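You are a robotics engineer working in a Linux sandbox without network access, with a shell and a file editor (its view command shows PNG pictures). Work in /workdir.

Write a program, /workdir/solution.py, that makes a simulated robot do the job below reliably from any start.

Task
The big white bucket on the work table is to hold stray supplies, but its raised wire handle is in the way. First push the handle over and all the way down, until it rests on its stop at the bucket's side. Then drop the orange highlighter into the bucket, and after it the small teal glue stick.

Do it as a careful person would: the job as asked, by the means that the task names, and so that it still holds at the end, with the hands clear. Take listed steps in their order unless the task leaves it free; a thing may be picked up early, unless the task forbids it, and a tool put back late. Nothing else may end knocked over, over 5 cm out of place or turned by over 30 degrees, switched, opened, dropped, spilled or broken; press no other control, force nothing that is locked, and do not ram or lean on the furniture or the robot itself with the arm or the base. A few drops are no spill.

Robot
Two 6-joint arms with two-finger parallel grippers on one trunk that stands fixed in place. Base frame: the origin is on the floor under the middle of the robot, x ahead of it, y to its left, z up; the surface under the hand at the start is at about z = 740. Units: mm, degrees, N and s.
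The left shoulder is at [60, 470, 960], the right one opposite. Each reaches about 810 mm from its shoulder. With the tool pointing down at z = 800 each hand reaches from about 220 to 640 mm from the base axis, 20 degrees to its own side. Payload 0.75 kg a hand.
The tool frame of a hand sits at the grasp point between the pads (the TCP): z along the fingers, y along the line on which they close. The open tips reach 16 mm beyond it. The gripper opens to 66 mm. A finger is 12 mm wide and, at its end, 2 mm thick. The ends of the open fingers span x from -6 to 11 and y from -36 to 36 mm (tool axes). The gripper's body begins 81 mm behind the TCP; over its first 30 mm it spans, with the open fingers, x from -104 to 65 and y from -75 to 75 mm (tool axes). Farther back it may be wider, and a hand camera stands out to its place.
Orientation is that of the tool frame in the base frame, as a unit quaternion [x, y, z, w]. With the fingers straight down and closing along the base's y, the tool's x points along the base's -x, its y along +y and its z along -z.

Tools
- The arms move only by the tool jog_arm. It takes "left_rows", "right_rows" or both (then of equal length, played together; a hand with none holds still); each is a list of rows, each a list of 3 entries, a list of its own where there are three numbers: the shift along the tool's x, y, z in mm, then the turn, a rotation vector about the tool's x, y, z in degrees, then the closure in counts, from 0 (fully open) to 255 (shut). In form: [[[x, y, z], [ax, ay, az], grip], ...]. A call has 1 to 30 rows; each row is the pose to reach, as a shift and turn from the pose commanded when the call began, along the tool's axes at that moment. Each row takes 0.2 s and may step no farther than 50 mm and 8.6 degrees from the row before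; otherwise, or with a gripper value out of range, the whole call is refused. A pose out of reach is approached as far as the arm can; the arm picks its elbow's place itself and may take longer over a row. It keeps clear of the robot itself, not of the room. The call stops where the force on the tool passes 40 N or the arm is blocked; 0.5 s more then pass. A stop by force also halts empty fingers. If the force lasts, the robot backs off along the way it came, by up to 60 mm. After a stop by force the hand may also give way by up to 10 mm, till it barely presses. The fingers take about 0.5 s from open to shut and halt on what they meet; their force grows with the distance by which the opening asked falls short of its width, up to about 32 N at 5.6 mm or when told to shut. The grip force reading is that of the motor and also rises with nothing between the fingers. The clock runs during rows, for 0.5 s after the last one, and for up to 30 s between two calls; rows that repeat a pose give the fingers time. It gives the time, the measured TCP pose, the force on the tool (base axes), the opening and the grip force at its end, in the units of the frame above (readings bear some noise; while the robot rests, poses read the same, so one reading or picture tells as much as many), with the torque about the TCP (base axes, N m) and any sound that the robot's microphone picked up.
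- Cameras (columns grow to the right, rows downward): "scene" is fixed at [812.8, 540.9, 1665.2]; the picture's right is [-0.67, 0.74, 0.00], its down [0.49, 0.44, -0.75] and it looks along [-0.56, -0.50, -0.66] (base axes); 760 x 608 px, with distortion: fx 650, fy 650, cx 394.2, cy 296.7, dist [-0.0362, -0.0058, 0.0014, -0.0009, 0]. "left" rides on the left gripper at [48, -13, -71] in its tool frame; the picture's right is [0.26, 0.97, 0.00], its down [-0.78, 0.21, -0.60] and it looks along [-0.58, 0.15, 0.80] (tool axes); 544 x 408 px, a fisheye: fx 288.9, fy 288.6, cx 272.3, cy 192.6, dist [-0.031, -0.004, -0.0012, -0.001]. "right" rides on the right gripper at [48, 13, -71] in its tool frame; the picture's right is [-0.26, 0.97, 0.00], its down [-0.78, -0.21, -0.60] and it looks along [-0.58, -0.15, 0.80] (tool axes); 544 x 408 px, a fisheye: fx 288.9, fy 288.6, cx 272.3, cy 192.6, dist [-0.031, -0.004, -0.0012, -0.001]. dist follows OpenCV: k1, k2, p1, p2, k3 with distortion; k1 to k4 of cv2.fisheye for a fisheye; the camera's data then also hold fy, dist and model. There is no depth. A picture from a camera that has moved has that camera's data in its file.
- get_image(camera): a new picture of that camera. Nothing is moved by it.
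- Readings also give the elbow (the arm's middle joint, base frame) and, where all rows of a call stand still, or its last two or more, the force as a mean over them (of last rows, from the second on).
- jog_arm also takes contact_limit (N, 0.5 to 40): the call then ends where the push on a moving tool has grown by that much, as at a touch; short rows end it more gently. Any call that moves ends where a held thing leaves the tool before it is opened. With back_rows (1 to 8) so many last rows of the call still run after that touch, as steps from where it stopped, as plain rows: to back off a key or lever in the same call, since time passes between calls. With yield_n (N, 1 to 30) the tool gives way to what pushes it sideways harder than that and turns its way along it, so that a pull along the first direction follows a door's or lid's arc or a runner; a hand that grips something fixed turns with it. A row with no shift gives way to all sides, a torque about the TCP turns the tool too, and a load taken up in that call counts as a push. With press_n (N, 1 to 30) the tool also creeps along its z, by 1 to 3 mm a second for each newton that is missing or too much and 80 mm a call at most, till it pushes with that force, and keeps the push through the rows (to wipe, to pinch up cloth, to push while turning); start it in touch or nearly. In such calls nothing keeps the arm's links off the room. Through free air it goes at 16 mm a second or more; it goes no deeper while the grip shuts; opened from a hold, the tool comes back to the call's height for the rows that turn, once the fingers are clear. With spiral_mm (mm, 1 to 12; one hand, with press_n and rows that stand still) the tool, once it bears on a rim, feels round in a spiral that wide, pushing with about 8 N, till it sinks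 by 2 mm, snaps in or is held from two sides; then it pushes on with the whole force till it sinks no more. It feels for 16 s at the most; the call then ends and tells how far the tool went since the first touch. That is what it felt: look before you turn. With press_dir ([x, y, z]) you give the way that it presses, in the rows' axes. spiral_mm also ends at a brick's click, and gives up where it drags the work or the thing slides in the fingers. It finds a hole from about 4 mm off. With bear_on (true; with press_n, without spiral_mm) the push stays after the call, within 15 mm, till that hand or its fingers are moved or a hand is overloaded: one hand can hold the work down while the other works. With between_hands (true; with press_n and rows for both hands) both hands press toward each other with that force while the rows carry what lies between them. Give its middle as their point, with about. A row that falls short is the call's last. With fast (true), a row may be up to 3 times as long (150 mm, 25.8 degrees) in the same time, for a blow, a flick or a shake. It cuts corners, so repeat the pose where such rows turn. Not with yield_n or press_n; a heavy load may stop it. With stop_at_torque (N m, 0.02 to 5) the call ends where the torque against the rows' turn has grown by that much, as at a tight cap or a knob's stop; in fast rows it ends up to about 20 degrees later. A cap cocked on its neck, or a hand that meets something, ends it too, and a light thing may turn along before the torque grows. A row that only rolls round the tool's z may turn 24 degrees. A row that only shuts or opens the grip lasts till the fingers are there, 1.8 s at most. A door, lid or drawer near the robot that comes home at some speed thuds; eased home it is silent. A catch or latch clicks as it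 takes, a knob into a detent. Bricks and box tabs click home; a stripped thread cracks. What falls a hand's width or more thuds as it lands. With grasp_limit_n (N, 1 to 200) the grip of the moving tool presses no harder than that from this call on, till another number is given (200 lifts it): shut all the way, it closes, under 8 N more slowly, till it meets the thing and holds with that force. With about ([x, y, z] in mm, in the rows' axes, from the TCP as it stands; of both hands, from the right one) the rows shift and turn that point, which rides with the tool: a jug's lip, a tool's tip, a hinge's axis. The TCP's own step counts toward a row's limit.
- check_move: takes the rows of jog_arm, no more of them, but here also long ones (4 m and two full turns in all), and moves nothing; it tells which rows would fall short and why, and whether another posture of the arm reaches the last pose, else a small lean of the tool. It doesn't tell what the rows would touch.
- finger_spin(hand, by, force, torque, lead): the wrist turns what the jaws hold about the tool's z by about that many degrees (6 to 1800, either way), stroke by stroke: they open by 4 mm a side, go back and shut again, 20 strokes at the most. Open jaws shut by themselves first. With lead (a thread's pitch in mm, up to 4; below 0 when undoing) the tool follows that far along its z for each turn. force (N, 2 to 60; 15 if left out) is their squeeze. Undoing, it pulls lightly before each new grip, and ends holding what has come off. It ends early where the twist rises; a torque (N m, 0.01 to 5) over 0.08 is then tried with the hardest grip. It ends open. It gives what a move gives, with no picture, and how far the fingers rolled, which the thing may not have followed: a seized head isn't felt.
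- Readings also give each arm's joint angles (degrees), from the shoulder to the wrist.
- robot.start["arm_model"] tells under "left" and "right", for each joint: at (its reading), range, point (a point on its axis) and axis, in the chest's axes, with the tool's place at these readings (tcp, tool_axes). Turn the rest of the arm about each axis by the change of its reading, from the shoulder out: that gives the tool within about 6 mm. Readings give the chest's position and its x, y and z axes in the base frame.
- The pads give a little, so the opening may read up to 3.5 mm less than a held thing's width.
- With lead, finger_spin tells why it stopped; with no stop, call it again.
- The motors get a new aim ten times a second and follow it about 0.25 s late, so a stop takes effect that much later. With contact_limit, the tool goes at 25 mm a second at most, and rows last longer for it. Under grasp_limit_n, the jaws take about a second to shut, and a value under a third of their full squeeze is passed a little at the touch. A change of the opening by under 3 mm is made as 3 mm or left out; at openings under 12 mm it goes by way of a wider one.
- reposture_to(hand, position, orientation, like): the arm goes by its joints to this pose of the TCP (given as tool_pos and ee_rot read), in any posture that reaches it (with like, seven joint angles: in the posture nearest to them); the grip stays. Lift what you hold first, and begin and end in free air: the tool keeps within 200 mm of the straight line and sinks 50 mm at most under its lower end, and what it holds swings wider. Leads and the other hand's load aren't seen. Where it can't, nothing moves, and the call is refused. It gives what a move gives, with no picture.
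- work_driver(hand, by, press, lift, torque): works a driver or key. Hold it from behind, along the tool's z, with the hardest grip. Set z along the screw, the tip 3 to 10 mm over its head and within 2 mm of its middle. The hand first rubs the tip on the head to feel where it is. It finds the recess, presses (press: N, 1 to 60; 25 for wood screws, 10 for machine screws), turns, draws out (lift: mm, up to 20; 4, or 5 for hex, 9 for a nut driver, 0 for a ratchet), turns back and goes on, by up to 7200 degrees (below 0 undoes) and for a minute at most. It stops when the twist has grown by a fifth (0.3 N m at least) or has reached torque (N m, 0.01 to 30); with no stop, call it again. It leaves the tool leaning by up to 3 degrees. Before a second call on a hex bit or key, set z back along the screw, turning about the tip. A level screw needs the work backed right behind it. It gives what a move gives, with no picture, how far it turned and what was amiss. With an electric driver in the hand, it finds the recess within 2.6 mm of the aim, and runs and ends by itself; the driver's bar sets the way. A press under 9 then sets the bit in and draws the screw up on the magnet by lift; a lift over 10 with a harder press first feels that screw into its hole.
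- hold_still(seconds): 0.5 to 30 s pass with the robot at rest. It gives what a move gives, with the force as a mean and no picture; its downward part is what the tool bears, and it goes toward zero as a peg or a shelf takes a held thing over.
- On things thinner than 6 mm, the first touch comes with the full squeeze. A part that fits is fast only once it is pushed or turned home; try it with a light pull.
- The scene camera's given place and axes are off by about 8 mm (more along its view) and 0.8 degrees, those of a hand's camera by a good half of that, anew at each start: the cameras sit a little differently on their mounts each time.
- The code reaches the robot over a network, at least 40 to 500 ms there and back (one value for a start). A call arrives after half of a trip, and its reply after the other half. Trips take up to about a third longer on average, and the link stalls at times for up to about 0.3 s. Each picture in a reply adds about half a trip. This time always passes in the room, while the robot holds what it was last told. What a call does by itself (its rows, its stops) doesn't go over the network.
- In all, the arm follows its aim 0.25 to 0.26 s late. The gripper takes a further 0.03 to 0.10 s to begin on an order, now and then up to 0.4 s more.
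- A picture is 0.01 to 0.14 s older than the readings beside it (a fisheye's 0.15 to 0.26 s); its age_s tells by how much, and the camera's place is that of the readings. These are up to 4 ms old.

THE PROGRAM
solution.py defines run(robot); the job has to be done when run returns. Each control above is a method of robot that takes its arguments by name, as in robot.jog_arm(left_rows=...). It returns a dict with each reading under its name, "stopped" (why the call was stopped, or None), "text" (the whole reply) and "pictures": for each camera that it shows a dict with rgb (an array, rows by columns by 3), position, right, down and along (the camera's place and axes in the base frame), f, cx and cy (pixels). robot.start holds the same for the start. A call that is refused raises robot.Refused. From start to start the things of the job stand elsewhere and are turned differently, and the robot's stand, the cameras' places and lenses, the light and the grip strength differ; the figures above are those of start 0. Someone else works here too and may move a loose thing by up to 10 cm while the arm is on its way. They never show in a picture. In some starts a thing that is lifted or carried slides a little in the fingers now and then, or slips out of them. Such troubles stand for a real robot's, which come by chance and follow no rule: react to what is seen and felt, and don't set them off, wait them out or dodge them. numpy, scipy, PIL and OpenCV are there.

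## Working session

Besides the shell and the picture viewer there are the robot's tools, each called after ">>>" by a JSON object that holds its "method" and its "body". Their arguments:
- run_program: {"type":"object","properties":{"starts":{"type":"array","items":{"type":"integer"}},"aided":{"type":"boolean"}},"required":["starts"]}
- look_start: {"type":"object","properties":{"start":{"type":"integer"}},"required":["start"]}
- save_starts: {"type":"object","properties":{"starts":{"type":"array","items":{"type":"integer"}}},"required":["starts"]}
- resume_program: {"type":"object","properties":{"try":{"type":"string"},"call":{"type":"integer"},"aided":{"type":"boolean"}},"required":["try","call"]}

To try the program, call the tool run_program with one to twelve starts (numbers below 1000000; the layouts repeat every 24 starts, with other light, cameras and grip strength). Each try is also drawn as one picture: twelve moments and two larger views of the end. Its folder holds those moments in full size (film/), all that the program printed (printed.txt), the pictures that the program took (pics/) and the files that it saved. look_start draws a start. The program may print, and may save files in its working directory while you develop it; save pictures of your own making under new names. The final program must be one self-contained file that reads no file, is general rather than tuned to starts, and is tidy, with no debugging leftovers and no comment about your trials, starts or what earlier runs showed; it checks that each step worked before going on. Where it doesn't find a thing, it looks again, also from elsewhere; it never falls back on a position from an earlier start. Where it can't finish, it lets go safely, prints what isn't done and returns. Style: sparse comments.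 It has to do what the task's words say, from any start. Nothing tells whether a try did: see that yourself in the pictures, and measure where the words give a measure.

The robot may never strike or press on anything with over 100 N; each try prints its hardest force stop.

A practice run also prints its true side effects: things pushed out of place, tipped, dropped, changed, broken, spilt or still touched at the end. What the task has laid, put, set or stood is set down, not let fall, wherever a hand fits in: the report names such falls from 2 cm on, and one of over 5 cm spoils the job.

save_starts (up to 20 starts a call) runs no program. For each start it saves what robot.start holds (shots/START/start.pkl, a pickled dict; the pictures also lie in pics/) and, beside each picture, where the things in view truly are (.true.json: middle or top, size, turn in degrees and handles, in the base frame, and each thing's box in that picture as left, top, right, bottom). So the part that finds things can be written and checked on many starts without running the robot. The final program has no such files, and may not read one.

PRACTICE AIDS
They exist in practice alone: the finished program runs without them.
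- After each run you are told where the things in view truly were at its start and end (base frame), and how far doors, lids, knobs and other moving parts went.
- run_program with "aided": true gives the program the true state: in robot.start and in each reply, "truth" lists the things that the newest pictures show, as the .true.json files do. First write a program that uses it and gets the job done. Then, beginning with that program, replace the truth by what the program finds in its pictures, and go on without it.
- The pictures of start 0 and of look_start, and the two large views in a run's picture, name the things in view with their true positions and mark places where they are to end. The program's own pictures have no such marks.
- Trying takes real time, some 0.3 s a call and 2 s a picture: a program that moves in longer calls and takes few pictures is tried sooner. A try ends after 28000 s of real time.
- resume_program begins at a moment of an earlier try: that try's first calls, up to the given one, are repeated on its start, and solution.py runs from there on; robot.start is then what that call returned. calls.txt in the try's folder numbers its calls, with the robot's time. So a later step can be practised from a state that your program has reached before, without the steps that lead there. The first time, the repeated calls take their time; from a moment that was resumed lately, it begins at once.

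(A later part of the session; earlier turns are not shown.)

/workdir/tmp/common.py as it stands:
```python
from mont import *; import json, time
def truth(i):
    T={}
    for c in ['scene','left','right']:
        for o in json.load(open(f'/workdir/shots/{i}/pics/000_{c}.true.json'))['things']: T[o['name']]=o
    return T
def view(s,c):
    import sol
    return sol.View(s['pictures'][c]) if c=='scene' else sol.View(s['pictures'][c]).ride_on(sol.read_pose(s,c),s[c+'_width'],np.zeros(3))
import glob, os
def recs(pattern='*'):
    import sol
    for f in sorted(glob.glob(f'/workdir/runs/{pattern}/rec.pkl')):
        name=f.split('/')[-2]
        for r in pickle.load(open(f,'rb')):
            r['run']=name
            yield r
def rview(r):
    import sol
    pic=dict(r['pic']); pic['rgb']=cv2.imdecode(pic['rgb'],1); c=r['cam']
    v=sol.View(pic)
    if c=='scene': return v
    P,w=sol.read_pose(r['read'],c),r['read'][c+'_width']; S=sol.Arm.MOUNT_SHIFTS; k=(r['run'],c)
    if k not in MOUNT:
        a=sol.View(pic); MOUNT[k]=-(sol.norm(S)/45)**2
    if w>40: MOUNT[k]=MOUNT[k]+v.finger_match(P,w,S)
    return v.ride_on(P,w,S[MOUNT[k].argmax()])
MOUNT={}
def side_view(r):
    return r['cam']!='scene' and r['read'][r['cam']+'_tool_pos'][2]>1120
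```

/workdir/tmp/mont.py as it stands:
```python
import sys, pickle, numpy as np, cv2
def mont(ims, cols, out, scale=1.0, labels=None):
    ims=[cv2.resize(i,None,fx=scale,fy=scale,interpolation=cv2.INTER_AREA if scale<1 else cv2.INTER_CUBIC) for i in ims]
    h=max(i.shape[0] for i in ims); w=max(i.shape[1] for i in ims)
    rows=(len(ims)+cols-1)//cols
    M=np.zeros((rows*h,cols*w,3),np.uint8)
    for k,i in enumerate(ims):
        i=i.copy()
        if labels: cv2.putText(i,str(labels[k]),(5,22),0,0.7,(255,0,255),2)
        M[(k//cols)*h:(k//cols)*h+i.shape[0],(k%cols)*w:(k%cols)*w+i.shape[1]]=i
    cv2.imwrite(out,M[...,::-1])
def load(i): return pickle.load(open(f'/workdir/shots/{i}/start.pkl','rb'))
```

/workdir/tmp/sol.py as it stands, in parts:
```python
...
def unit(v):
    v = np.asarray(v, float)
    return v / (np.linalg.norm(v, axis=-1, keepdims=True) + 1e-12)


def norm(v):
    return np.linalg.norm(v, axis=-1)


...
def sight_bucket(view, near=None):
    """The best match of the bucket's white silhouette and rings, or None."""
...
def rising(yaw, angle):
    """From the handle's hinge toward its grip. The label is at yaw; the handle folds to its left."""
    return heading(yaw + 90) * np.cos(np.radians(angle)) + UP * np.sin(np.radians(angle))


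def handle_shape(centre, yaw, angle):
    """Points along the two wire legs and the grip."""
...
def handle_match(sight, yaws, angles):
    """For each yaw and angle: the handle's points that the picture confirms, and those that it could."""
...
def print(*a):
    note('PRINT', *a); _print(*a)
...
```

```bash
cd /workdir/tmp && cat > t26.py <<'E'
from common import *; import sol
np.set_printoptions(precision=2,suppress=True,linewidth=220)
out=[]
last={}
for r in recs('0*'):
    b=r['truth'].get('gesso bucket'); bail=r['truth'].get('lower bucket bail')
    if r['n']>46 or not b: continue
    v=rview(r)
    if not bail or bail['centre'][2]>900: continue
    if r['cam']!='scene' and not (side_view(r) and r['read'][r['cam']+'_width']>60): continue
    if r['cam']=='scene' and last.get(r['run']): continue
    if r['cam']=='scene': last[r['run']]=1
    c=np.array(b['centre'])*sol.FLAT; yaw=b['yaw']+180
    s=sol.sight_bucket(v,c)
    if not s: continue
    out.append((r['run'],r['n'],r['cam'],s,yaw))
pickle.dump(out,open('hs.pkl','wb'))
E
python t26.py; cat > t27.py <<'E'
from common import *; import sol
np.set_printoptions(precision=2,suppress=True,linewidth=220)
for run,n,cam,s,yaw in pickle.load(open('hs.pkl','rb')):
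    angles,yaws=np.meshgrid(np.arange(-45,91,5),yaw+np.arange(-6,7,3))
    f,seen=np.reshape(sol.handle_match(s,yaws,angles),(2,*angles.shape)); share=(f/np.maximum(seen,30)).max(0)
    g=sol.handle_shape(s.centre,yaw,-30)[2,8]; ray=sol.unit(g-s.view.position); sens=np.linalg.norm(np.cross(ray,sol.rising(yaw,60)))
    print(run[:11].ljust(11),n,cam[0],'sens %.2f'%sens,'seen',seen[2,3],'best',angles[0,share.argmax()],share[:9],'rest %.2f'%share[9:].max())
E
python t27.py | sort -k5
```

```text
016_start23 37 r sens 0.13 seen 44.0 best -30 [0.77 0.8  0.82 0.84 0.82 0.82 0.72 0.29 0.21] rest 0.40
008_start17 22 r sens 0.14 seen 42.0 best -15 [0.49 0.44 0.4  0.22 0.23 0.42 0.55 0.53 0.4 ] rest 0.32
006_start1  35 r sens 0.15 seen 47.0 best -40 [0.75 0.77 0.76 0.74 0.65 0.56 0.5  0.17 0.15] rest 0.54
016_start5  20 s sens 0.17 seen 48.0 best -25 [0.77 0.77 0.77 0.71 0.82 0.79 0.61 0.25 0.2 ] rest 0.51
005_start0  37 l sens 0.18 seen 48.0 best -30 [0.65 0.61 0.75 0.86 0.86 0.77 0.69 0.31 0.26] rest 0.50
006_start1  32 r sens 0.22 seen 48.0 best -25 [0.56 0.58 0.62 0.64 0.68 0.56 0.32 0.12 0.11] rest 0.57
006_start2  22 l sens 0.28 seen 46.0 best -30 [0.7  0.76 0.8  0.85 0.82 0.72 0.7  0.4  0.28] rest 0.53
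008_start12 21 r sens 0.31 seen 39.0 best -30 [0.79 0.87 0.86 0.93 0.84 0.84 0.78 0.32 0.28] rest 0.62
016_start5  24 r sens 0.31 seen 47.0 best -20 [0.5  0.42 0.35 0.49 0.68 0.69 0.58 0.54 0.17] rest 0.35
016_start15 22 r sens 0.37 seen 46.0 best -30 [0.6  0.61 0.59 0.66 0.64 0.65 0.58 0.37 0.14] rest 0.35
016_start6  25 r sens 0.37 seen 46.0 best -45 [0.5  0.49 0.4  0.39 0.48 0.49 0.44 0.47 0.3 ] rest 0.36
008_start17 27 l sens 0.38 seen 46.0 best -30 [0.45 0.51 0.66 0.68 0.61 0.57 0.54 0.3  0.16] rest 0.41
016_start6  21 s sens 0.38 seen 48.0 best -25 [0.49 0.56 0.72 0.76 0.82 0.77 0.57 0.18 0.17] rest 0.38
016_start23 26 r sens 0.40 seen 35.0 best -30 [0.77 0.86 0.86 0.89 0.87 0.82 0.79 0.74 0.47] rest 0.48
016_start22 23 r sens 0.42 seen 45.0 best -25 [0.56 0.57 0.64 0.71 0.79 0.63 0.55 0.45 0.2 ] rest 0.39
006_start12 24 r sens 0.43 seen 45.0 best -30 [0.71 0.71 0.85 0.88 0.8  0.73 0.62 0.4  0.22] rest 0.49
008_start17 19 s sens 0.45 seen 44.0 best -30 [0.34 0.31 0.34 0.4  0.36 0.31 0.22 0.19 0.18] rest 0.36
008_start17 18 r sens 0.46 seen 44.0 best -35 [0.34 0.34 0.53 0.53 0.44 0.49 0.49 0.39 0.29] rest 0.41
016_start23 40 r sens 0.50 seen 43.0 best -30 [0.78 0.79 0.9  0.97 0.94 0.65 0.47 0.4  0.3 ] rest 0.40
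016_start16 18 s sens 0.58 seen 38.0 best -35 [0.38 0.84 0.9  0.82 0.56 0.39 0.29 0.18 0.13] rest 0.30
016_start9  19 s sens 0.61 seen 42.0 best -30 [0.32 0.61 0.75 0.77 0.56 0.43 0.38 0.3  0.21] rest 0.35
006_start12 29 s sens 0.62 seen 19.0 best -30 [0.05 0.1  0.6  0.63 0.19 0.06 0.05 0.05 0.07] rest 0.33
008_start12 22 s sens 0.62 seen 19.0 best -30 [0.06 0.1  0.59 0.63 0.2  0.06 0.06 0.06 0.08] rest 0.32
005_start0  38 s sens 0.64 seen 40.0 best -30 [0.29 0.58 0.71 0.87 0.6  0.58 0.39 0.34 0.28] rest 0.35
016_start5  30 r sens 0.67 seen 31.0 best -25 [0.34 0.68 0.75 0.78 0.79 0.68 0.43 0.3  0.21] rest 0.47
008_start3  19 r sens 0.76 seen 36.0 best -30 [0.53 0.88 0.85 0.94 0.72 0.36 0.17 0.15 0.12] rest 0.43
016_start10 19 s sens 0.77 seen 35.0 best -35 [0.16 0.39 0.89 0.89 0.81 0.33 0.09 0.07 0.08] rest 0.34
008_start7  19 l sens 0.77 seen 38.0 best -30 [0.22 0.51 0.65 0.76 0.75 0.46 0.34 0.32 0.29] rest 0.39
008_start7  20 s sens 0.82 seen 15.0 best -30 [0.17 0.18 0.33 0.41 0.38 0.33 0.35 0.35 0.24] rest 0.28
006_start1  39 l sens 0.84 seen 35.0 best -30 [0.24 0.26 0.81 0.89 0.75 0.26 0.13 0.11 0.16] rest 0.38
006_start7  22 s sens 0.85 seen 17.0 best -30 [0.21 0.22 0.29 0.36 0.31 0.25 0.24 0.36 0.22] rest 0.36
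016_start23 33 l sens 0.86 seen 31.0 best 70 [0.21 0.32 0.38 0.47 0.39 0.29 0.21 0.12 0.07] rest 0.51
005_start0  30 r sens 0.88 seen 23.0 best -35 [0.33 0.37 0.49 0.48 0.38 0.2  0.12 0.08 0.07] rest 0.24
005_start0  33 r sens 0.88 seen 32.0 best -35 [0.3  0.34 0.74 0.65 0.1  0.06 0.15 0.22 0.16] rest 0.40
008_start3  20 s sens 0.89 seen 15.0 best -30 [0.2  0.21 0.32 0.44 0.33 0.28 0.25 0.28 0.4 ] rest 0.39
006_start7  21 l sens 0.89 seen 32.0 best -30 [0.11 0.29 0.3  0.75 0.33 0.21 0.18 0.19 0.12] rest 0.57
006_start2  18 r sens 0.93 seen 19.0 best -30 [0.22 0.31 0.41 0.53 0.36 0.23 0.1  0.07 0.01] rest 0.45
006_start2  23 s sens 0.93 seen 3.0 best 0 [0.12 0.11 0.12 0.15 0.11 0.1  0.07 0.07 0.08] rest 0.59
016_start22 17 s sens 0.94 seen 15.0 best 65 [0.2  0.2  0.37 0.4  0.3  0.32 0.27 0.24 0.22] rest 0.51
016_start15 18 s sens 0.95 seen 15.0 best 55 [0.23 0.2  0.23 0.43 0.43 0.3  0.2  0.23 0.28] rest 0.44
016_start23 44 l sens 0.95 seen 23.0 best -30 [0.24 0.24 0.35 0.73 0.54 0.31 0.27 0.24 0.14] rest 0.37
006_start1  40 s sens 0.95 seen 3.0 best 30 [0.08 0.11 0.16 0.13 0.12 0.07 0.06 0.04 0.04] rest 0.47
016_start23 21 s sens 0.96 seen 10.0 best 5 [0.08 0.12 0.19 0.2  0.2  0.13 0.16 0.16 0.2 ] rest 0.48
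016_start9  24 r sens 0.96 seen 19.0 best -30 [0.04 0.21 0.22 0.34 0.28 0.32 0.34 0.2  0.2 ] rest 0.34
006_start12 28 l sens 0.97 seen 18.0 best -30 [0.14 0.24 0.33 0.58 0.49 0.27 0.25 0.11 0.08] rest 0.47
006_start18 26 l sens 0.98 seen 15.0 best -35 [0.18 0.22 0.3  0.3  0.24 0.25 0.14 0.07 0.08] rest 0.18
016_start16 22 r sens 0.99 seen 10.0 best 10 [0.15 0.2  0.23 0.25 0.21 0.24 0.11 0.19 0.16] rest 0.67
006_start18 31 l sens 0.99 seen 21.0 best 35 [0.12 0.19 0.3  0.37 0.35 0.25 0.15 0.34 0.25] rest 0.57
006_start18 19 r sens 1.00 seen 0.0 best 15 [0.03 0.   0.   0.   0.   0.   0.   0.   0.  ] rest 0.52
006_start7  17 r sens 1.00 seen 0.0 best 25 [0.03 0.03 0.03 0.   0.   0.01 0.   0.   0.  ] rest 0.35
006_start18 22 r sens 1.00 seen 1.0 best 40 [0.   0.03 0.03 0.03 0.03 0.02 0.   0.   0.  ] rest 0.35
016_start10 23 r sens 1.00 seen 8.0 best 50 [0.13 0.19 0.19 0.22 0.2  0.26 0.15 0.15 0.14] rest 0.50
```

```bash
cd /workdir && wc -l src/*.py dev.py && cat build.sh && cat src/a_head.py src/b_view.py
```

```text
   97 src/a_head.py
  102 src/b_view.py
  167 src/c_bucket.py
  150 src/d_things.py
  297 src/e_arm.py
  510 src/f_job.py
   47 dev.py
 1370 total
cd /workdir; cat src/[a-z]_*.py dev.py > tmp/sol.py; cp tmp/sol.py solution.py
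"""Fold the bucket's handle down, then drop the highlighter and the glue stick into the bucket."""
import copy
import itertools
from dataclasses import dataclass
from functools import lru_cache

import cv2
import numpy as np
from scipy.ndimage import map_coordinates, maximum_filter
from scipy.optimize import least_squares
from scipy.spatial.distance import cdist
from scipy.spatial.transform import Rotation

UP = np.array([0.0, 0.0, 1.0])
FLAT = np.array([1.0, 1.0, 0.0])
TABLE = 740.0
CLUTTER_TOP = TABLE + 58

RIM_Z, RIM_R, INNER_R, FOOT_R = TABLE + 258, 111.5, 106.0, 97.5
RING_Z, PLAIN_Z = (TABLE + 238, TABLE + 217), (TABLE + 227.5, TABLE + 205, TABLE + 195)
MIN_SUPPORT, MIN_MATCH = 0.34, 0.33
PIVOT_Z, WIRE_SPAN, WIRE_RISE = TABLE + 218, 120.5, 140.0
GRIP_RISE, GRIP_HALF, GRIP_R = 143.0, 40.0, 7.5
UPRIGHT, STOP = 90.0, -30.0
BAND_Z, BAND_ARC = TABLE + 156, (-56.0, 36.0)

TIP, PAD_X, OPEN_WIDTH, SAG = 16.0, 3.5, 66, 18.0
DECK_FRONT, DECK_TOP = 178.0, 845.0


@dataclass(frozen=True)
class Kind:
    name: str
    length: float
    radius: float
    coloured: tuple
    seam: float
    hue: tuple
    saturation: float
    brightness: float
    can_stand: bool


HIGHLIGHTER = Kind('orange highlighter', 122.0, 8.5, (-57.0, 57.0), 2.5, (12, 35), 0.40, 0.8, False)
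GLUE_STICK = Kind('teal glue stick', 97.0, 12.3, (12.0, 47.0), 0.0, (165, 200), 0.38, 0.25, True)


class Trouble(Exception):
    """A step went wrong in a way that a new attempt may mend."""


def unit(v):
    v = np.asarray(v, float)
    return v / (np.linalg.norm(v, axis=-1, keepdims=True) + 1e-12)


def norm(v):
    return np.linalg.norm(v, axis=-1)


def heading(degrees):
    a = np.radians(degrees)
    return np.stack([np.cos(a), np.sin(a), np.zeros_like(a)], -1)


def bearing(v):
    return np.degrees(np.arctan2(v[..., 1], v[..., 0]))


def turn(axis, degrees):
    return cv2.Rodrigues(unit(axis) * np.radians(degrees))[0]


def at_height(p, z):
    return np.array([p[0], p[1], z], float)


def block(xs, ys, zs):
    return np.array(list(itertools.product(xs, ys, zs)), float)


def finger_shape(width, side):
    """Points on one finger in the tool frame."""
    rings = []
    for z in np.linspace(TIP, -81, 10):
        half, thick = np.interp(-z, (-TIP, 38), (7, 25)), np.interp(-z, (-TIP, 38), (3, 24))
        rings.append(block((PAD_X - half, PAD_X + half), (side * width / 2, side * (width / 2 + thick)), (z,)))
    return np.vstack(rings)


def finger_edges(width, side):
    """The outer edge, the end and the inner edge of one finger, as the hand camera sees them."""
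    edges = (np.linspace((13.2, 10.3, -6), (8.4, 2, TIP), 12)[:-1], np.linspace((8.4, 0, TIP), (-0.7, 0, TIP), 6)[1:-1],
             np.linspace((-0.7, 0, TIP), (-12.2, 0, -35), 14)[1:])
    return [(edge + (0, width / 2, 0)) * (1, side, 1) for edge in edges]


# ---------------------------------------------------------------- cameras

class View:
    """A picture and its camera. A hand camera's tilt is uncertain, about the hand's TCP."""

    def __init__(self, picture):
        self.rgb = np.asarray(picture['rgb'])
        self.position = np.array(picture['position'], float)
        u, _, vt = np.linalg.svd(np.column_stack([picture['right'], picture['down'], picture['along']]))
        self.axes = u @ vt
        self.f = picture['f']
        self.matrix = np.array([[self.f, 0, picture['cx']], [0, picture.get('fy', self.f), picture['cy']], [0, 0, 1]])
        self.dist = np.array(picture.get('dist', [0] * 5), float)
        self.fisheye = picture.get('model') == 'fisheye'
        self.pivot, self.doubt = self.position, 0.1
        smooth = cv2.GaussianBlur(self.rgb.astype(np.float32), (0, 0), 0.7)
        self.hue, self.saturation, self.value = cv2.split(cv2.cvtColor(smooth / 255, cv2.COLOR_RGB2HSV))
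        self.white = np.log(smooth.min(2) + 10)
        self.creases = np.clip(cv2.morphologyEx(self.white, cv2.MORPH_BLACKHAT, np.ones((7, 7), np.uint8)) / 0.08 - 0.3, 0, 1)
        grey = self.value[(self.saturation < 0.3) & (self.value > 0.25)]
        self.tone = np.percentile(grey, 35) if grey.size else 0.4

    def finger_match(self, pose, width, shifts):
        """How well the picture shows the fingers' edges, for each shift of the camera on its mount."""
        shade = np.log(self.value + 0.03)
        steps = []
        for side in (1, -1):
            for edge in finger_edges(width, side):
                pixels = self.project(pose.apply(edge - shifts[:, None]))
                out = -2.5 * side * normals(pixels)
                steps.append(np.nan_to_num(self.sample(shade, pixels + out) - self.sample(shade, pixels - out)))
        steps = np.tanh(np.hstack(steps) / 0.7)
        return np.maximum(steps, -0.3 * steps).mean(1)

    def ride_on(self, pose, width, shift):
        """Put the camera in its true place on the hand, and blank the fingers and the lens's rim."""
        self.position = self.position + pose.axes @ shift
        self.pivot, self.doubt = pose.p, 3.0
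        rows, columns = np.indices(self.white.shape)
        self.white[np.hypot(columns - self.matrix[0, 2], rows - self.matrix[1, 2]) > 0.9 * self.f] = np.nan
        for side in (1, -1):
            finger = pose.apply(finger_shape(width, side))
            for i in range(0, len(finger) - 4, 4):
                self.white[self.covered_by(finger[i:i + 8], 6)] = np.nan
        return self

    def covered_by(self, points, margin=0):
        mask = np.zeros(self.rgb.shape[:2], np.uint8)
        hull = cv2.convexHull(np.round(self.project(points) * 16).astype(np.int32))
        cv2.fillConvexPoly(mask, hull, 255, cv2.LINE_AA, 4)
        if margin:
            cv2.polylines(mask, [hull], True, 255, 2 * margin, shift=4)
        return mask > 240

    def tilted(self, degrees, lift=0.0):
        spin = cv2.Rodrigues(np.radians(np.asarray(degrees, float)))[0]
        view = copy.copy(self)
        view.axes = spin @ self.axes
        view.position = self.pivot + spin @ (self.position - self.pivot) + UP * lift
        return view

    def project(self, points):
        x, y, z = np.moveaxis((np.asarray(points, float) - self.position) @ self.axes, -1, 0)
        k = self.dist
        if self.fisheye:
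            r = np.hypot(x, y) + 1e-9
            t = np.minimum(np.arctan2(r, z), 1.45)
            gain = t * np.polyval([k[3], k[2], k[1], k[0], 1], t * t) / r
            u, v = x * gain, y * gain
        else:
            x, y = (np.clip(c / np.maximum(z, 1.0), -1.2, 1.2) for c in (x, y))
            r = x * x + y * y
            gain = np.polyval([k[4], k[1], k[0], 1], r)
            u = x * gain + 2 * k[2] * x * y + k[3] * (r + 2 * x * x)
            v = y * gain + k[2] * (r + 2 * y * y) + 2 * k[3] * x * y
        return np.stack([u, v], -1) * np.diag(self.matrix)[:2] + self.matrix[:2, 2]

    def rays(self, pixels):
        pixels = np.asarray(pixels, float).reshape(-1, 1, 2)
        if self.fisheye:
            flat = cv2.fisheye.undistortPoints(pixels, self.matrix, self.dist[:4])
        else:
            flat = cv2.undistortPoints(pixels, self.matrix, self.dist)
        return unit(np.insert(flat.reshape(-1, 2), 2, 1.0, axis=1) @ self.axes.T)

    def on_level(self, pixels, z):
        rays = self.rays(pixels)
        return self.position + rays * (z - self.position[2]) / np.minimum(rays[:, 2:], -0.02)

    def scale(self, points):
        """Pixels to the millimetre at these points."""
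        return self.f / norm(points - self.position)

    def sample(self, image, pixels):
        return map_coordinates(image, [pixels[..., 1], pixels[..., 0]], order=1, cval=np.nan)


def normals(pixels):
    along = unit(np.gradient(pixels, axis=-2))
    return np.stack([along[..., 1], -along[..., 0]], -1)
```

```bash
cd /workdir && cat src/c_bucket.py src/d_things.py
```

```text
# ---------------------------------------------------------------- the bucket in a picture

def wall_radius(z):
    return FOOT_R + (z - TABLE) * 0.048


def outline(view, centres):
    """Points on the silhouette of buckets standing at centres, their pixels and outward normals."""
    centres = np.asarray(centres, float)[..., None, :] * FLAT
    to_camera = (view.position - centres) * FLAT
    facing = bearing(to_camera)
    edge = np.degrees(np.arccos(np.minimum(wall_radius(view.position[2]) / (norm(to_camera) + 1e-6), 1)))
    heights = np.linspace(TABLE + 15, PIVOT_Z - 20, 10)[:, None]
    parts = [
        centres + RIM_R * heading(facing + edge + np.linspace(0, 1, 24) * (360 - 2 * edge)) + UP * RIM_Z,
        centres + wall_radius(heights[::-1]) * heading(facing - edge) + UP * heights[::-1],
        centres + (FOOT_R - 1) * heading(facing + np.linspace(-0.9, 0.9, 12) * (edge + 0.1)) + UP * (TABLE + 8),
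        centres + wall_radius(heights) * heading(facing + edge) + UP * heights,
    ]
    pixels = [view.project(part) for part in parts]
    out = np.concatenate([normals(p) for p in pixels], -2)
    points, pixels = np.concatenate(parts, -2), np.concatenate(pixels, -2)
    middle = view.project(centres + UP * (PIVOT_Z - 30))
    out *= np.sign(np.sum(out * (pixels - middle), -1, keepdims=True))
    shown = (np.arange(points.shape[-2]) < 24) | (edge > 25)
    return points, pixels, out * shown[..., None]


def far_wall(view, centres, heights):
    """Arcs on the inside of the wall opposite the camera."""
    centres = np.asarray(centres, float)[..., None, None, :] * FLAT
    around = heading(bearing(centres - view.position) + np.linspace(-55, 55, 14))
    return centres + INNER_R * around + UP * np.array(heights)[:, None, None]


def landmarks(view, centre):
    """The silhouette and the two dark rings: points, pixels, normals, and which are on a ring."""
    edge = outline(view, centre)
    rings = far_wall(view, centre, RING_Z)
    rings = rings, view.project(rings), normals(view.project(rings))
    points, pixels, across = (np.vstack([a, *b]) for a, b in zip(edge, rings))
    return points, pixels, across, np.arange(len(points)) >= len(edge[0])


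def step_down(view, pixels, offset):
    return np.nan_to_num(view.sample(view.white, pixels - offset) - view.sample(view.white, pixels + offset))


def groove(view, pixels, offset):
    flanks = np.minimum(view.sample(view.white, pixels - offset), view.sample(view.white, pixels + offset))
    return np.nan_to_num(flanks - view.sample(view.white, pixels))


@dataclass
class BucketSight:
    view: View
    centre: np.ndarray
    support: float


def refine_bucket(view, centre, tilt):
    def model(x):
        return view.tilted([x[2], x[3], 0], x[4]), at_height(x, 0)

    x = np.array([centre[0], centre[1], tilt[0], tilt[1], 0], float)
    for reach in (9, 7, 5, 4):
        points, pixels, across, on_ring = landmarks(*model(x))
        scale = view.scale(points)
        shifts = np.linspace(-reach, reach, 25)[:, None]
        found = pixels + (shifts * scale)[..., None] * across
        marks = np.where(on_ring, 2 * groove(view, found, 3.5 * across), step_down(view, found, 1.5 * across))
        best = np.argmax(np.minimum(marks, 1.5) - 0.004 * np.abs(shifts), 0), np.arange(len(points))
        found, weight = found[best], np.clip(marks[best] / 0.12, 0, 1)

        def misfit(x):
            gaps = np.sum((landmarks(*model(x))[1] - found) * across, -1) / scale
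            return np.r_[gaps * weight / 1.5, x[2:4] / view.doubt, x[4] / 5]

        fit = least_squares(misfit, x, loss='soft_l1', x_scale=[5, 5, 1, 1, 5], max_nfev=6)
        x = fit.x
    view, centre = model(x)
    close = np.abs(fit.fun[:-3]) < 1.2 * weight
    blemish = np.nan_to_num(view.sample(view.creases, view.project(far_wall(view, centre, PLAIN_Z)))).mean()
    return BucketSight(view, centre, float(np.mean(close * weight) * (1 - blemish)))


def sight_bucket(view, near=None):
    """The best match of the bucket's white silhouette and rings, or None."""
    if near is None:
        xs, ys = np.arange(250, 780, 10), np.arange(-560, 400, 10)
    else:
        xs, ys = (c + np.arange(-150, 151, 10) for c in near[:2])
    grid = np.stack(np.meshgrid(xs, ys, [0.0], indexing='ij'), -1)[:, :, 0]
    hinge = unit(np.cross(UP, grid.mean((0, 1)) - view.position))
    tilts = np.outer(np.arange(-6, 7, 2) if view.doubt > 1 else [0], hinge)
    creases = cv2.dilate(view.creases, np.ones((5, 5), np.uint8))
    scores = []
    for tilt in tilts:
        guess = view.tilted(tilt)
        points, pixels, out = outline(guess, grid)
        edges = np.clip(step_down(guess, pixels, 6 * guess.scale(points)[..., None] * out) / 0.25, -0.3, 1)
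        rings, plain = (np.nan_to_num(guess.sample(creases, guess.project(far_wall(guess, grid, z)))).mean((-1, -2))
                        for z in (RING_Z, PLAIN_Z))
        scores.append(edges.mean(-1) + 0.6 * (rings - plain))
    scores = np.array(scores)
    peaks = np.argwhere(scores == maximum_filter(scores, (3, 5, 5)))
    peaks = peaks[np.argsort(-scores[tuple(peaks.T)])[:5]]
    best = max((refine_bucket(view, grid[i, j], tilts[k]) for k, i, j in peaks), key=lambda sight: sight.support)
    return best if best.support > MIN_SUPPORT else None


def rising(yaw, angle):
    """From the handle's hinge toward its grip. The label is at yaw; the handle folds to its left."""
    return heading(yaw + 90) * np.cos(np.radians(angle)) + UP * np.sin(np.radians(angle))


def handle_shape(centre, yaw, angle):
    """Points along the two wire legs and the grip."""
    axis, rise = heading(yaw), rising(yaw, angle)
    t = np.radians(np.linspace(14, 70, 16))[:, None]
    radius = WIRE_SPAN + (WIRE_RISE - WIRE_SPAN) * np.sin(t) ** 1.2
    legs = [radius * (side * np.cos(t) * axis + np.sin(t) * rise) for side in (1, -1)]
    grip = GRIP_RISE * rise + np.linspace(-0.9, 0.9, 16)[:, None] * GRIP_HALF * axis
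    return at_height(centre, PIVOT_Z) + np.array(legs + [grip])


def behind_bucket(eye, centre, points):
    ahead = points[..., None, :] + unit(eye - points)[..., None, :] * np.arange(10, 300, 12)[:, None]
    return np.any((ahead[..., 2] < RIM_Z) & (norm((ahead - centre) * FLAT) < wall_radius(ahead[..., 2]) + 2), -1)


def handle_match(sight, yaws, angles):
    """For each yaw and angle: the handle's points that the picture confirms, and those that it could."""
    view = sight.view
    points = np.array([handle_shape(sight.centre, yaw, angle) for yaw, angle in np.broadcast(yaws, angles)])
    pixels = view.project(points)
    across = normals(pixels)
    scale = view.scale(points)[..., None]
    is_grip = np.array([False, False, True])[:, None]
    flank = across * np.where(is_grip[..., None], (GRIP_R + 2) * scale + 1, 2 * scale + 1.3)
    found = []
    for shift in (-3, -1.5, 0, 1.5, 3):
        middle = pixels + shift * scale * across
        here = view.sample(view.white, middle)
        left, right = (here - view.sample(view.white, middle + side * flank) for side in (1, -1))
        line = np.maximum(np.minimum(left, right), np.minimum(-left, -right))
        bar = np.minimum(left, right) * 0.6 + np.maximum(left, right) * 0.15
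        found.append(np.clip(np.nan_to_num(np.where(is_grip, bar, line)) / 0.1, 0, 1))
    seen = np.isfinite(view.sample(view.white, pixels)) & ~behind_bucket(view.position, sight.centre, points)
    return (np.array(found) * seen).sum(-1).max(0).sum(-1), seen.sum((-1, -2))


def label_votes(sight, yaw):
    """Places on the wall that show the label's dark band at this yaw, less those that are bare."""
    view = sight.view
    around = heading(yaw + np.linspace(*BAND_ARC, 24))
    heights = BAND_Z + np.arange(-18, 19, 2.0)[:, None, None]
    points = sight.centre + wall_radius(heights) * around + UP * heights
    wall = view.sample(view.white, view.project(points))
    brim = sight.centre + heading(np.arange(0, 360, 6.0)) * (RIM_R - 3) + UP * (RIM_Z - 4)
    brightness = np.median(np.nan_to_num(view.sample(view.white, view.project(brim))))
    above, below = wall[-4:].max(0), wall[:4].max(0)
    clear = (np.sum(unit(view.position - points[9]) * around, -1) > 0.2) & (np.minimum(above, below) > brightness - 1.2)
    depth = np.minimum(above, below) - wall[4:-4].min(0)
    return int(2 * np.sum(clear & (depth > 0.35)) - np.sum(clear & (depth < 0.12)))


# ---------------------------------------------------------------- the small things in a picture

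@dataclass
class Thing:
    kind: Kind
    centre: np.ndarray
    axis: np.ndarray
    match: float = 0.0

    @property
    def standing(self):
        return self.axis[2] > 0.5

    @property
    def top(self):
        return TABLE + (self.kind.length if self.standing else 2 * self.kind.radius)

    @property
    def gape(self):
        """How far the fingers open to go round it."""
        return round(2 * self.kind.radius + (34 if self.standing else 28))

    def spine(self):
        reach = self.kind.length / 2 - self.kind.radius
        return self.centre + np.linspace(-reach, reach, 7)[:, None] * self.axis

    def coloured_part(self):
        across = unit(np.cross(self.axis, (1, 0, 0) if self.standing else UP))
        ring = heading(np.arange(0, 360, 30.0))[:, :2] @ [across, np.cross(self.axis, across)] * self.kind.radius
        return np.vstack([self.centre + t * self.axis + ring for t in np.linspace(*self.kind.coloured, 4)])


def colour_mask(view, kind):
    needed = kind.saturation * np.interp(view.value, (0.8, 0.97), (1, 0.6))
    return (view.hue > kind.hue[0]) & (view.hue < kind.hue[1]) & (view.saturation > needed) & (view.value > 0.1)


def colour_blobs(view, kind):
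    """Convex patches of the thing's colour, each with the share of it that has the colour."""
    mask = (colour_mask(view, kind) & (view.value > kind.brightness * view.tone) & np.isfinite(view.white)).astype(np.uint8)
    mask = cv2.morphologyEx(mask, cv2.MORPH_OPEN, np.ones((3, 3), np.uint8))
    gap = 2 * int(kind.seam * view.f / max(view.position[2] - TABLE, 100) + 0.99) + 1
    count, labels, stats, _ = cv2.connectedComponentsWithStats(cv2.dilate(mask, np.ones((gap, gap), np.uint8)))
    for i in 1 + np.argsort(-stats[1:, cv2.CC_STAT_AREA])[:20]:
        patch = (labels == i) & (mask > 0)
        if patch.sum() >= 25:
            hull = cv2.fillConvexPoly(np.zeros_like(mask), cv2.convexHull(cv2.findNonZero(patch.astype(np.uint8))), 1)
            yield hull > 0, patch.sum() / hull.sum()


def pixels_of(mask):
    return np.argwhere(mask)[:, ::-1].astype(float)


def overlap(view, thing, blob):
    model = view.covered_by(thing.coloured_part())
    shown = model & np.isfinite(view.white)
    return (model & blob).sum() / max((shown | blob).sum(), 0.6 * model.sum())


def fit_highlighter(view, blob, expected):
    kind = HIGHLIGHTER
    points = view.on_level(pixels_of(blob), TABLE + kind.radius)
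    middle = points.mean(0)
    axis = unit(np.linalg.eigh(np.cov(points.T))[1][:, -1] * FLAT)
    low, high = np.percentile((points - middle) @ axis, (0.5, 99.5))
    if not 45 < high - low < 150:
        return None
    shift = (low + high) / 2
    slack = max(np.ptp(kind.coloured) - (high - low), 0) / 2
    cut_off = np.isnan(view.sample(view.white, view.project(middle + np.outer((low - 8, high + 8), axis))))
    if cut_off[0] != cut_off[1]:
        shift += slack if cut_off[1] else -slack
    elif expected is not None:
        shift += np.clip((expected - middle) @ axis - shift, -slack, slack)
    thing = Thing(kind, middle + shift * axis, axis)
    flanks = view.project(thing.spine() + np.cross(axis, UP) * np.array([[[20.0]], [[-20.0]]]))
    plain = np.mean(~(view.sample(view.saturation, flanks) > 0.7 * np.median(view.saturation[blob])))
    thing.match = overlap(view, thing, blob) * min(plain / 0.6, 1)
    return thing


def fit_glue_stick(view, blob, expected):
    """The teal cap gives the place; the white body tells whether it stands or which way it lies."""
    kind = GLUE_STICK
    middle = pixels_of(blob).mean(0)
    cap = np.mean(kind.coloured)

    def posed(axis):
        z = TABLE + (kind.length / 2 + cap if axis[2] else kind.radius)
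        return Thing(kind, view.on_level(middle, z)[0] - cap * axis, axis)

    def whiteness(thing):
        body = thing.centre + np.linspace(-42, 4, 8)[:, None] * thing.axis
        across = unit(np.cross(thing.axis, view.position - thing.centre))
        stripes = view.project(body + np.array([-4, 4, -21, 21])[:, None, None] * across)
        left, right, *flanks = view.sample(view.white, stripes)
        gain = np.fmax(left, right) - np.fmin(*flanks) / 2 - np.fmax(*flanks) / 2
        capped = view.sample(blob.astype(np.float32), stripes[:2]).max(0) > 0.1
        return np.where(capped | np.isnan(gain), 0.5, np.clip(gain / 0.3, 0, 1)).mean()

    things = [posed(UP), max((posed(axis) for axis in heading(np.arange(0, 360, 4.0))), key=whiteness)]
    for thing in things:
        model = view.covered_by(thing.coloured_part())
        if model.any():
            level = (thing.centre + cap * thing.axis)[2]
            thing.centre = thing.centre + np.subtract(*view.on_level([middle, pixels_of(model).mean(0)], level))
            thing.match = overlap(view, thing, blob) * (0.5 + 0.5 * whiteness(thing)) * (1 if thing.standing else 0.85)
    return max(things, key=lambda thing: thing.match)


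def sight_things(view, kind, expected=None):
    """Matches of this kind of thing on the table, the best first."""
    fit = fit_highlighter if kind is HIGHLIGHTER else fit_glue_stick
    found = []
    for blob, filled in colour_blobs(view, kind):
        x, y, _ = view.on_level(pixels_of(blob).mean(0), TABLE + 40)[0]
        thing = fit(view, blob, expected) if 150 < x < 630 and abs(y) < 650 else None
        if thing:
            thing.match *= min(filled / 0.75, 1) * min(np.median(view.value[blob]) / view.tone / 0.7, 1) ** 1.5
            found.append(thing)
    return sorted((thing for thing in found if thing.match > MIN_MATCH), key=lambda thing: -thing.match)


def table_cells(view, centre, reach):
    """Points of the table around centre, and which of them look bare and which look occupied."""
    steps = np.arange(-reach, reach + 1, 5.0)
    cells = np.stack(np.meshgrid(centre[0] + steps, centre[1] + steps, [TABLE], indexing='ij'), -1)[:, :, 0]
    pixels = view.project(cells)
    saturation, value = view.sample(view.saturation, pixels), view.sample(view.value, pixels)
    grey = np.isfinite(view.sample(view.white, pixels)) & (saturation < 0.3) & (value > 0.15)
    tone = np.median(value[grey]) if grey.any() else 1.0
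    bare = grey & (value > 0.5 * tone) & (value < 1.4 * tone)
    occupied = ~bare & (value > 0.9 * tone)
    speck = np.ones((5, 5), np.uint8)
    return (cells, cv2.morphologyEx(bare.astype(np.uint8), cv2.MORPH_CLOSE, speck) > 0,
            cv2.morphologyEx(occupied.astype(np.uint8), cv2.MORPH_OPEN, speck) > 0)


def shows_inside(view, kind, centre):
    """Whether the picture shows the thing's colour on the bucket's floor."""
    pixels = pixels_of(colour_mask(view, kind) & np.isfinite(view.white))
    if not len(pixels):
        return False
    inside = ((norm((view.on_level(pixels, RIM_Z) - centre) * FLAT) < RIM_R - 15)
              & (norm((view.on_level(pixels, TABLE + 15) - centre) * FLAT) < FOOT_R + 45))
    area = inside.sum() / view.scale(at_height(centre, TABLE)) ** 2
    return area > 0.25 * np.ptp(kind.coloured) * 2 * kind.radius
```

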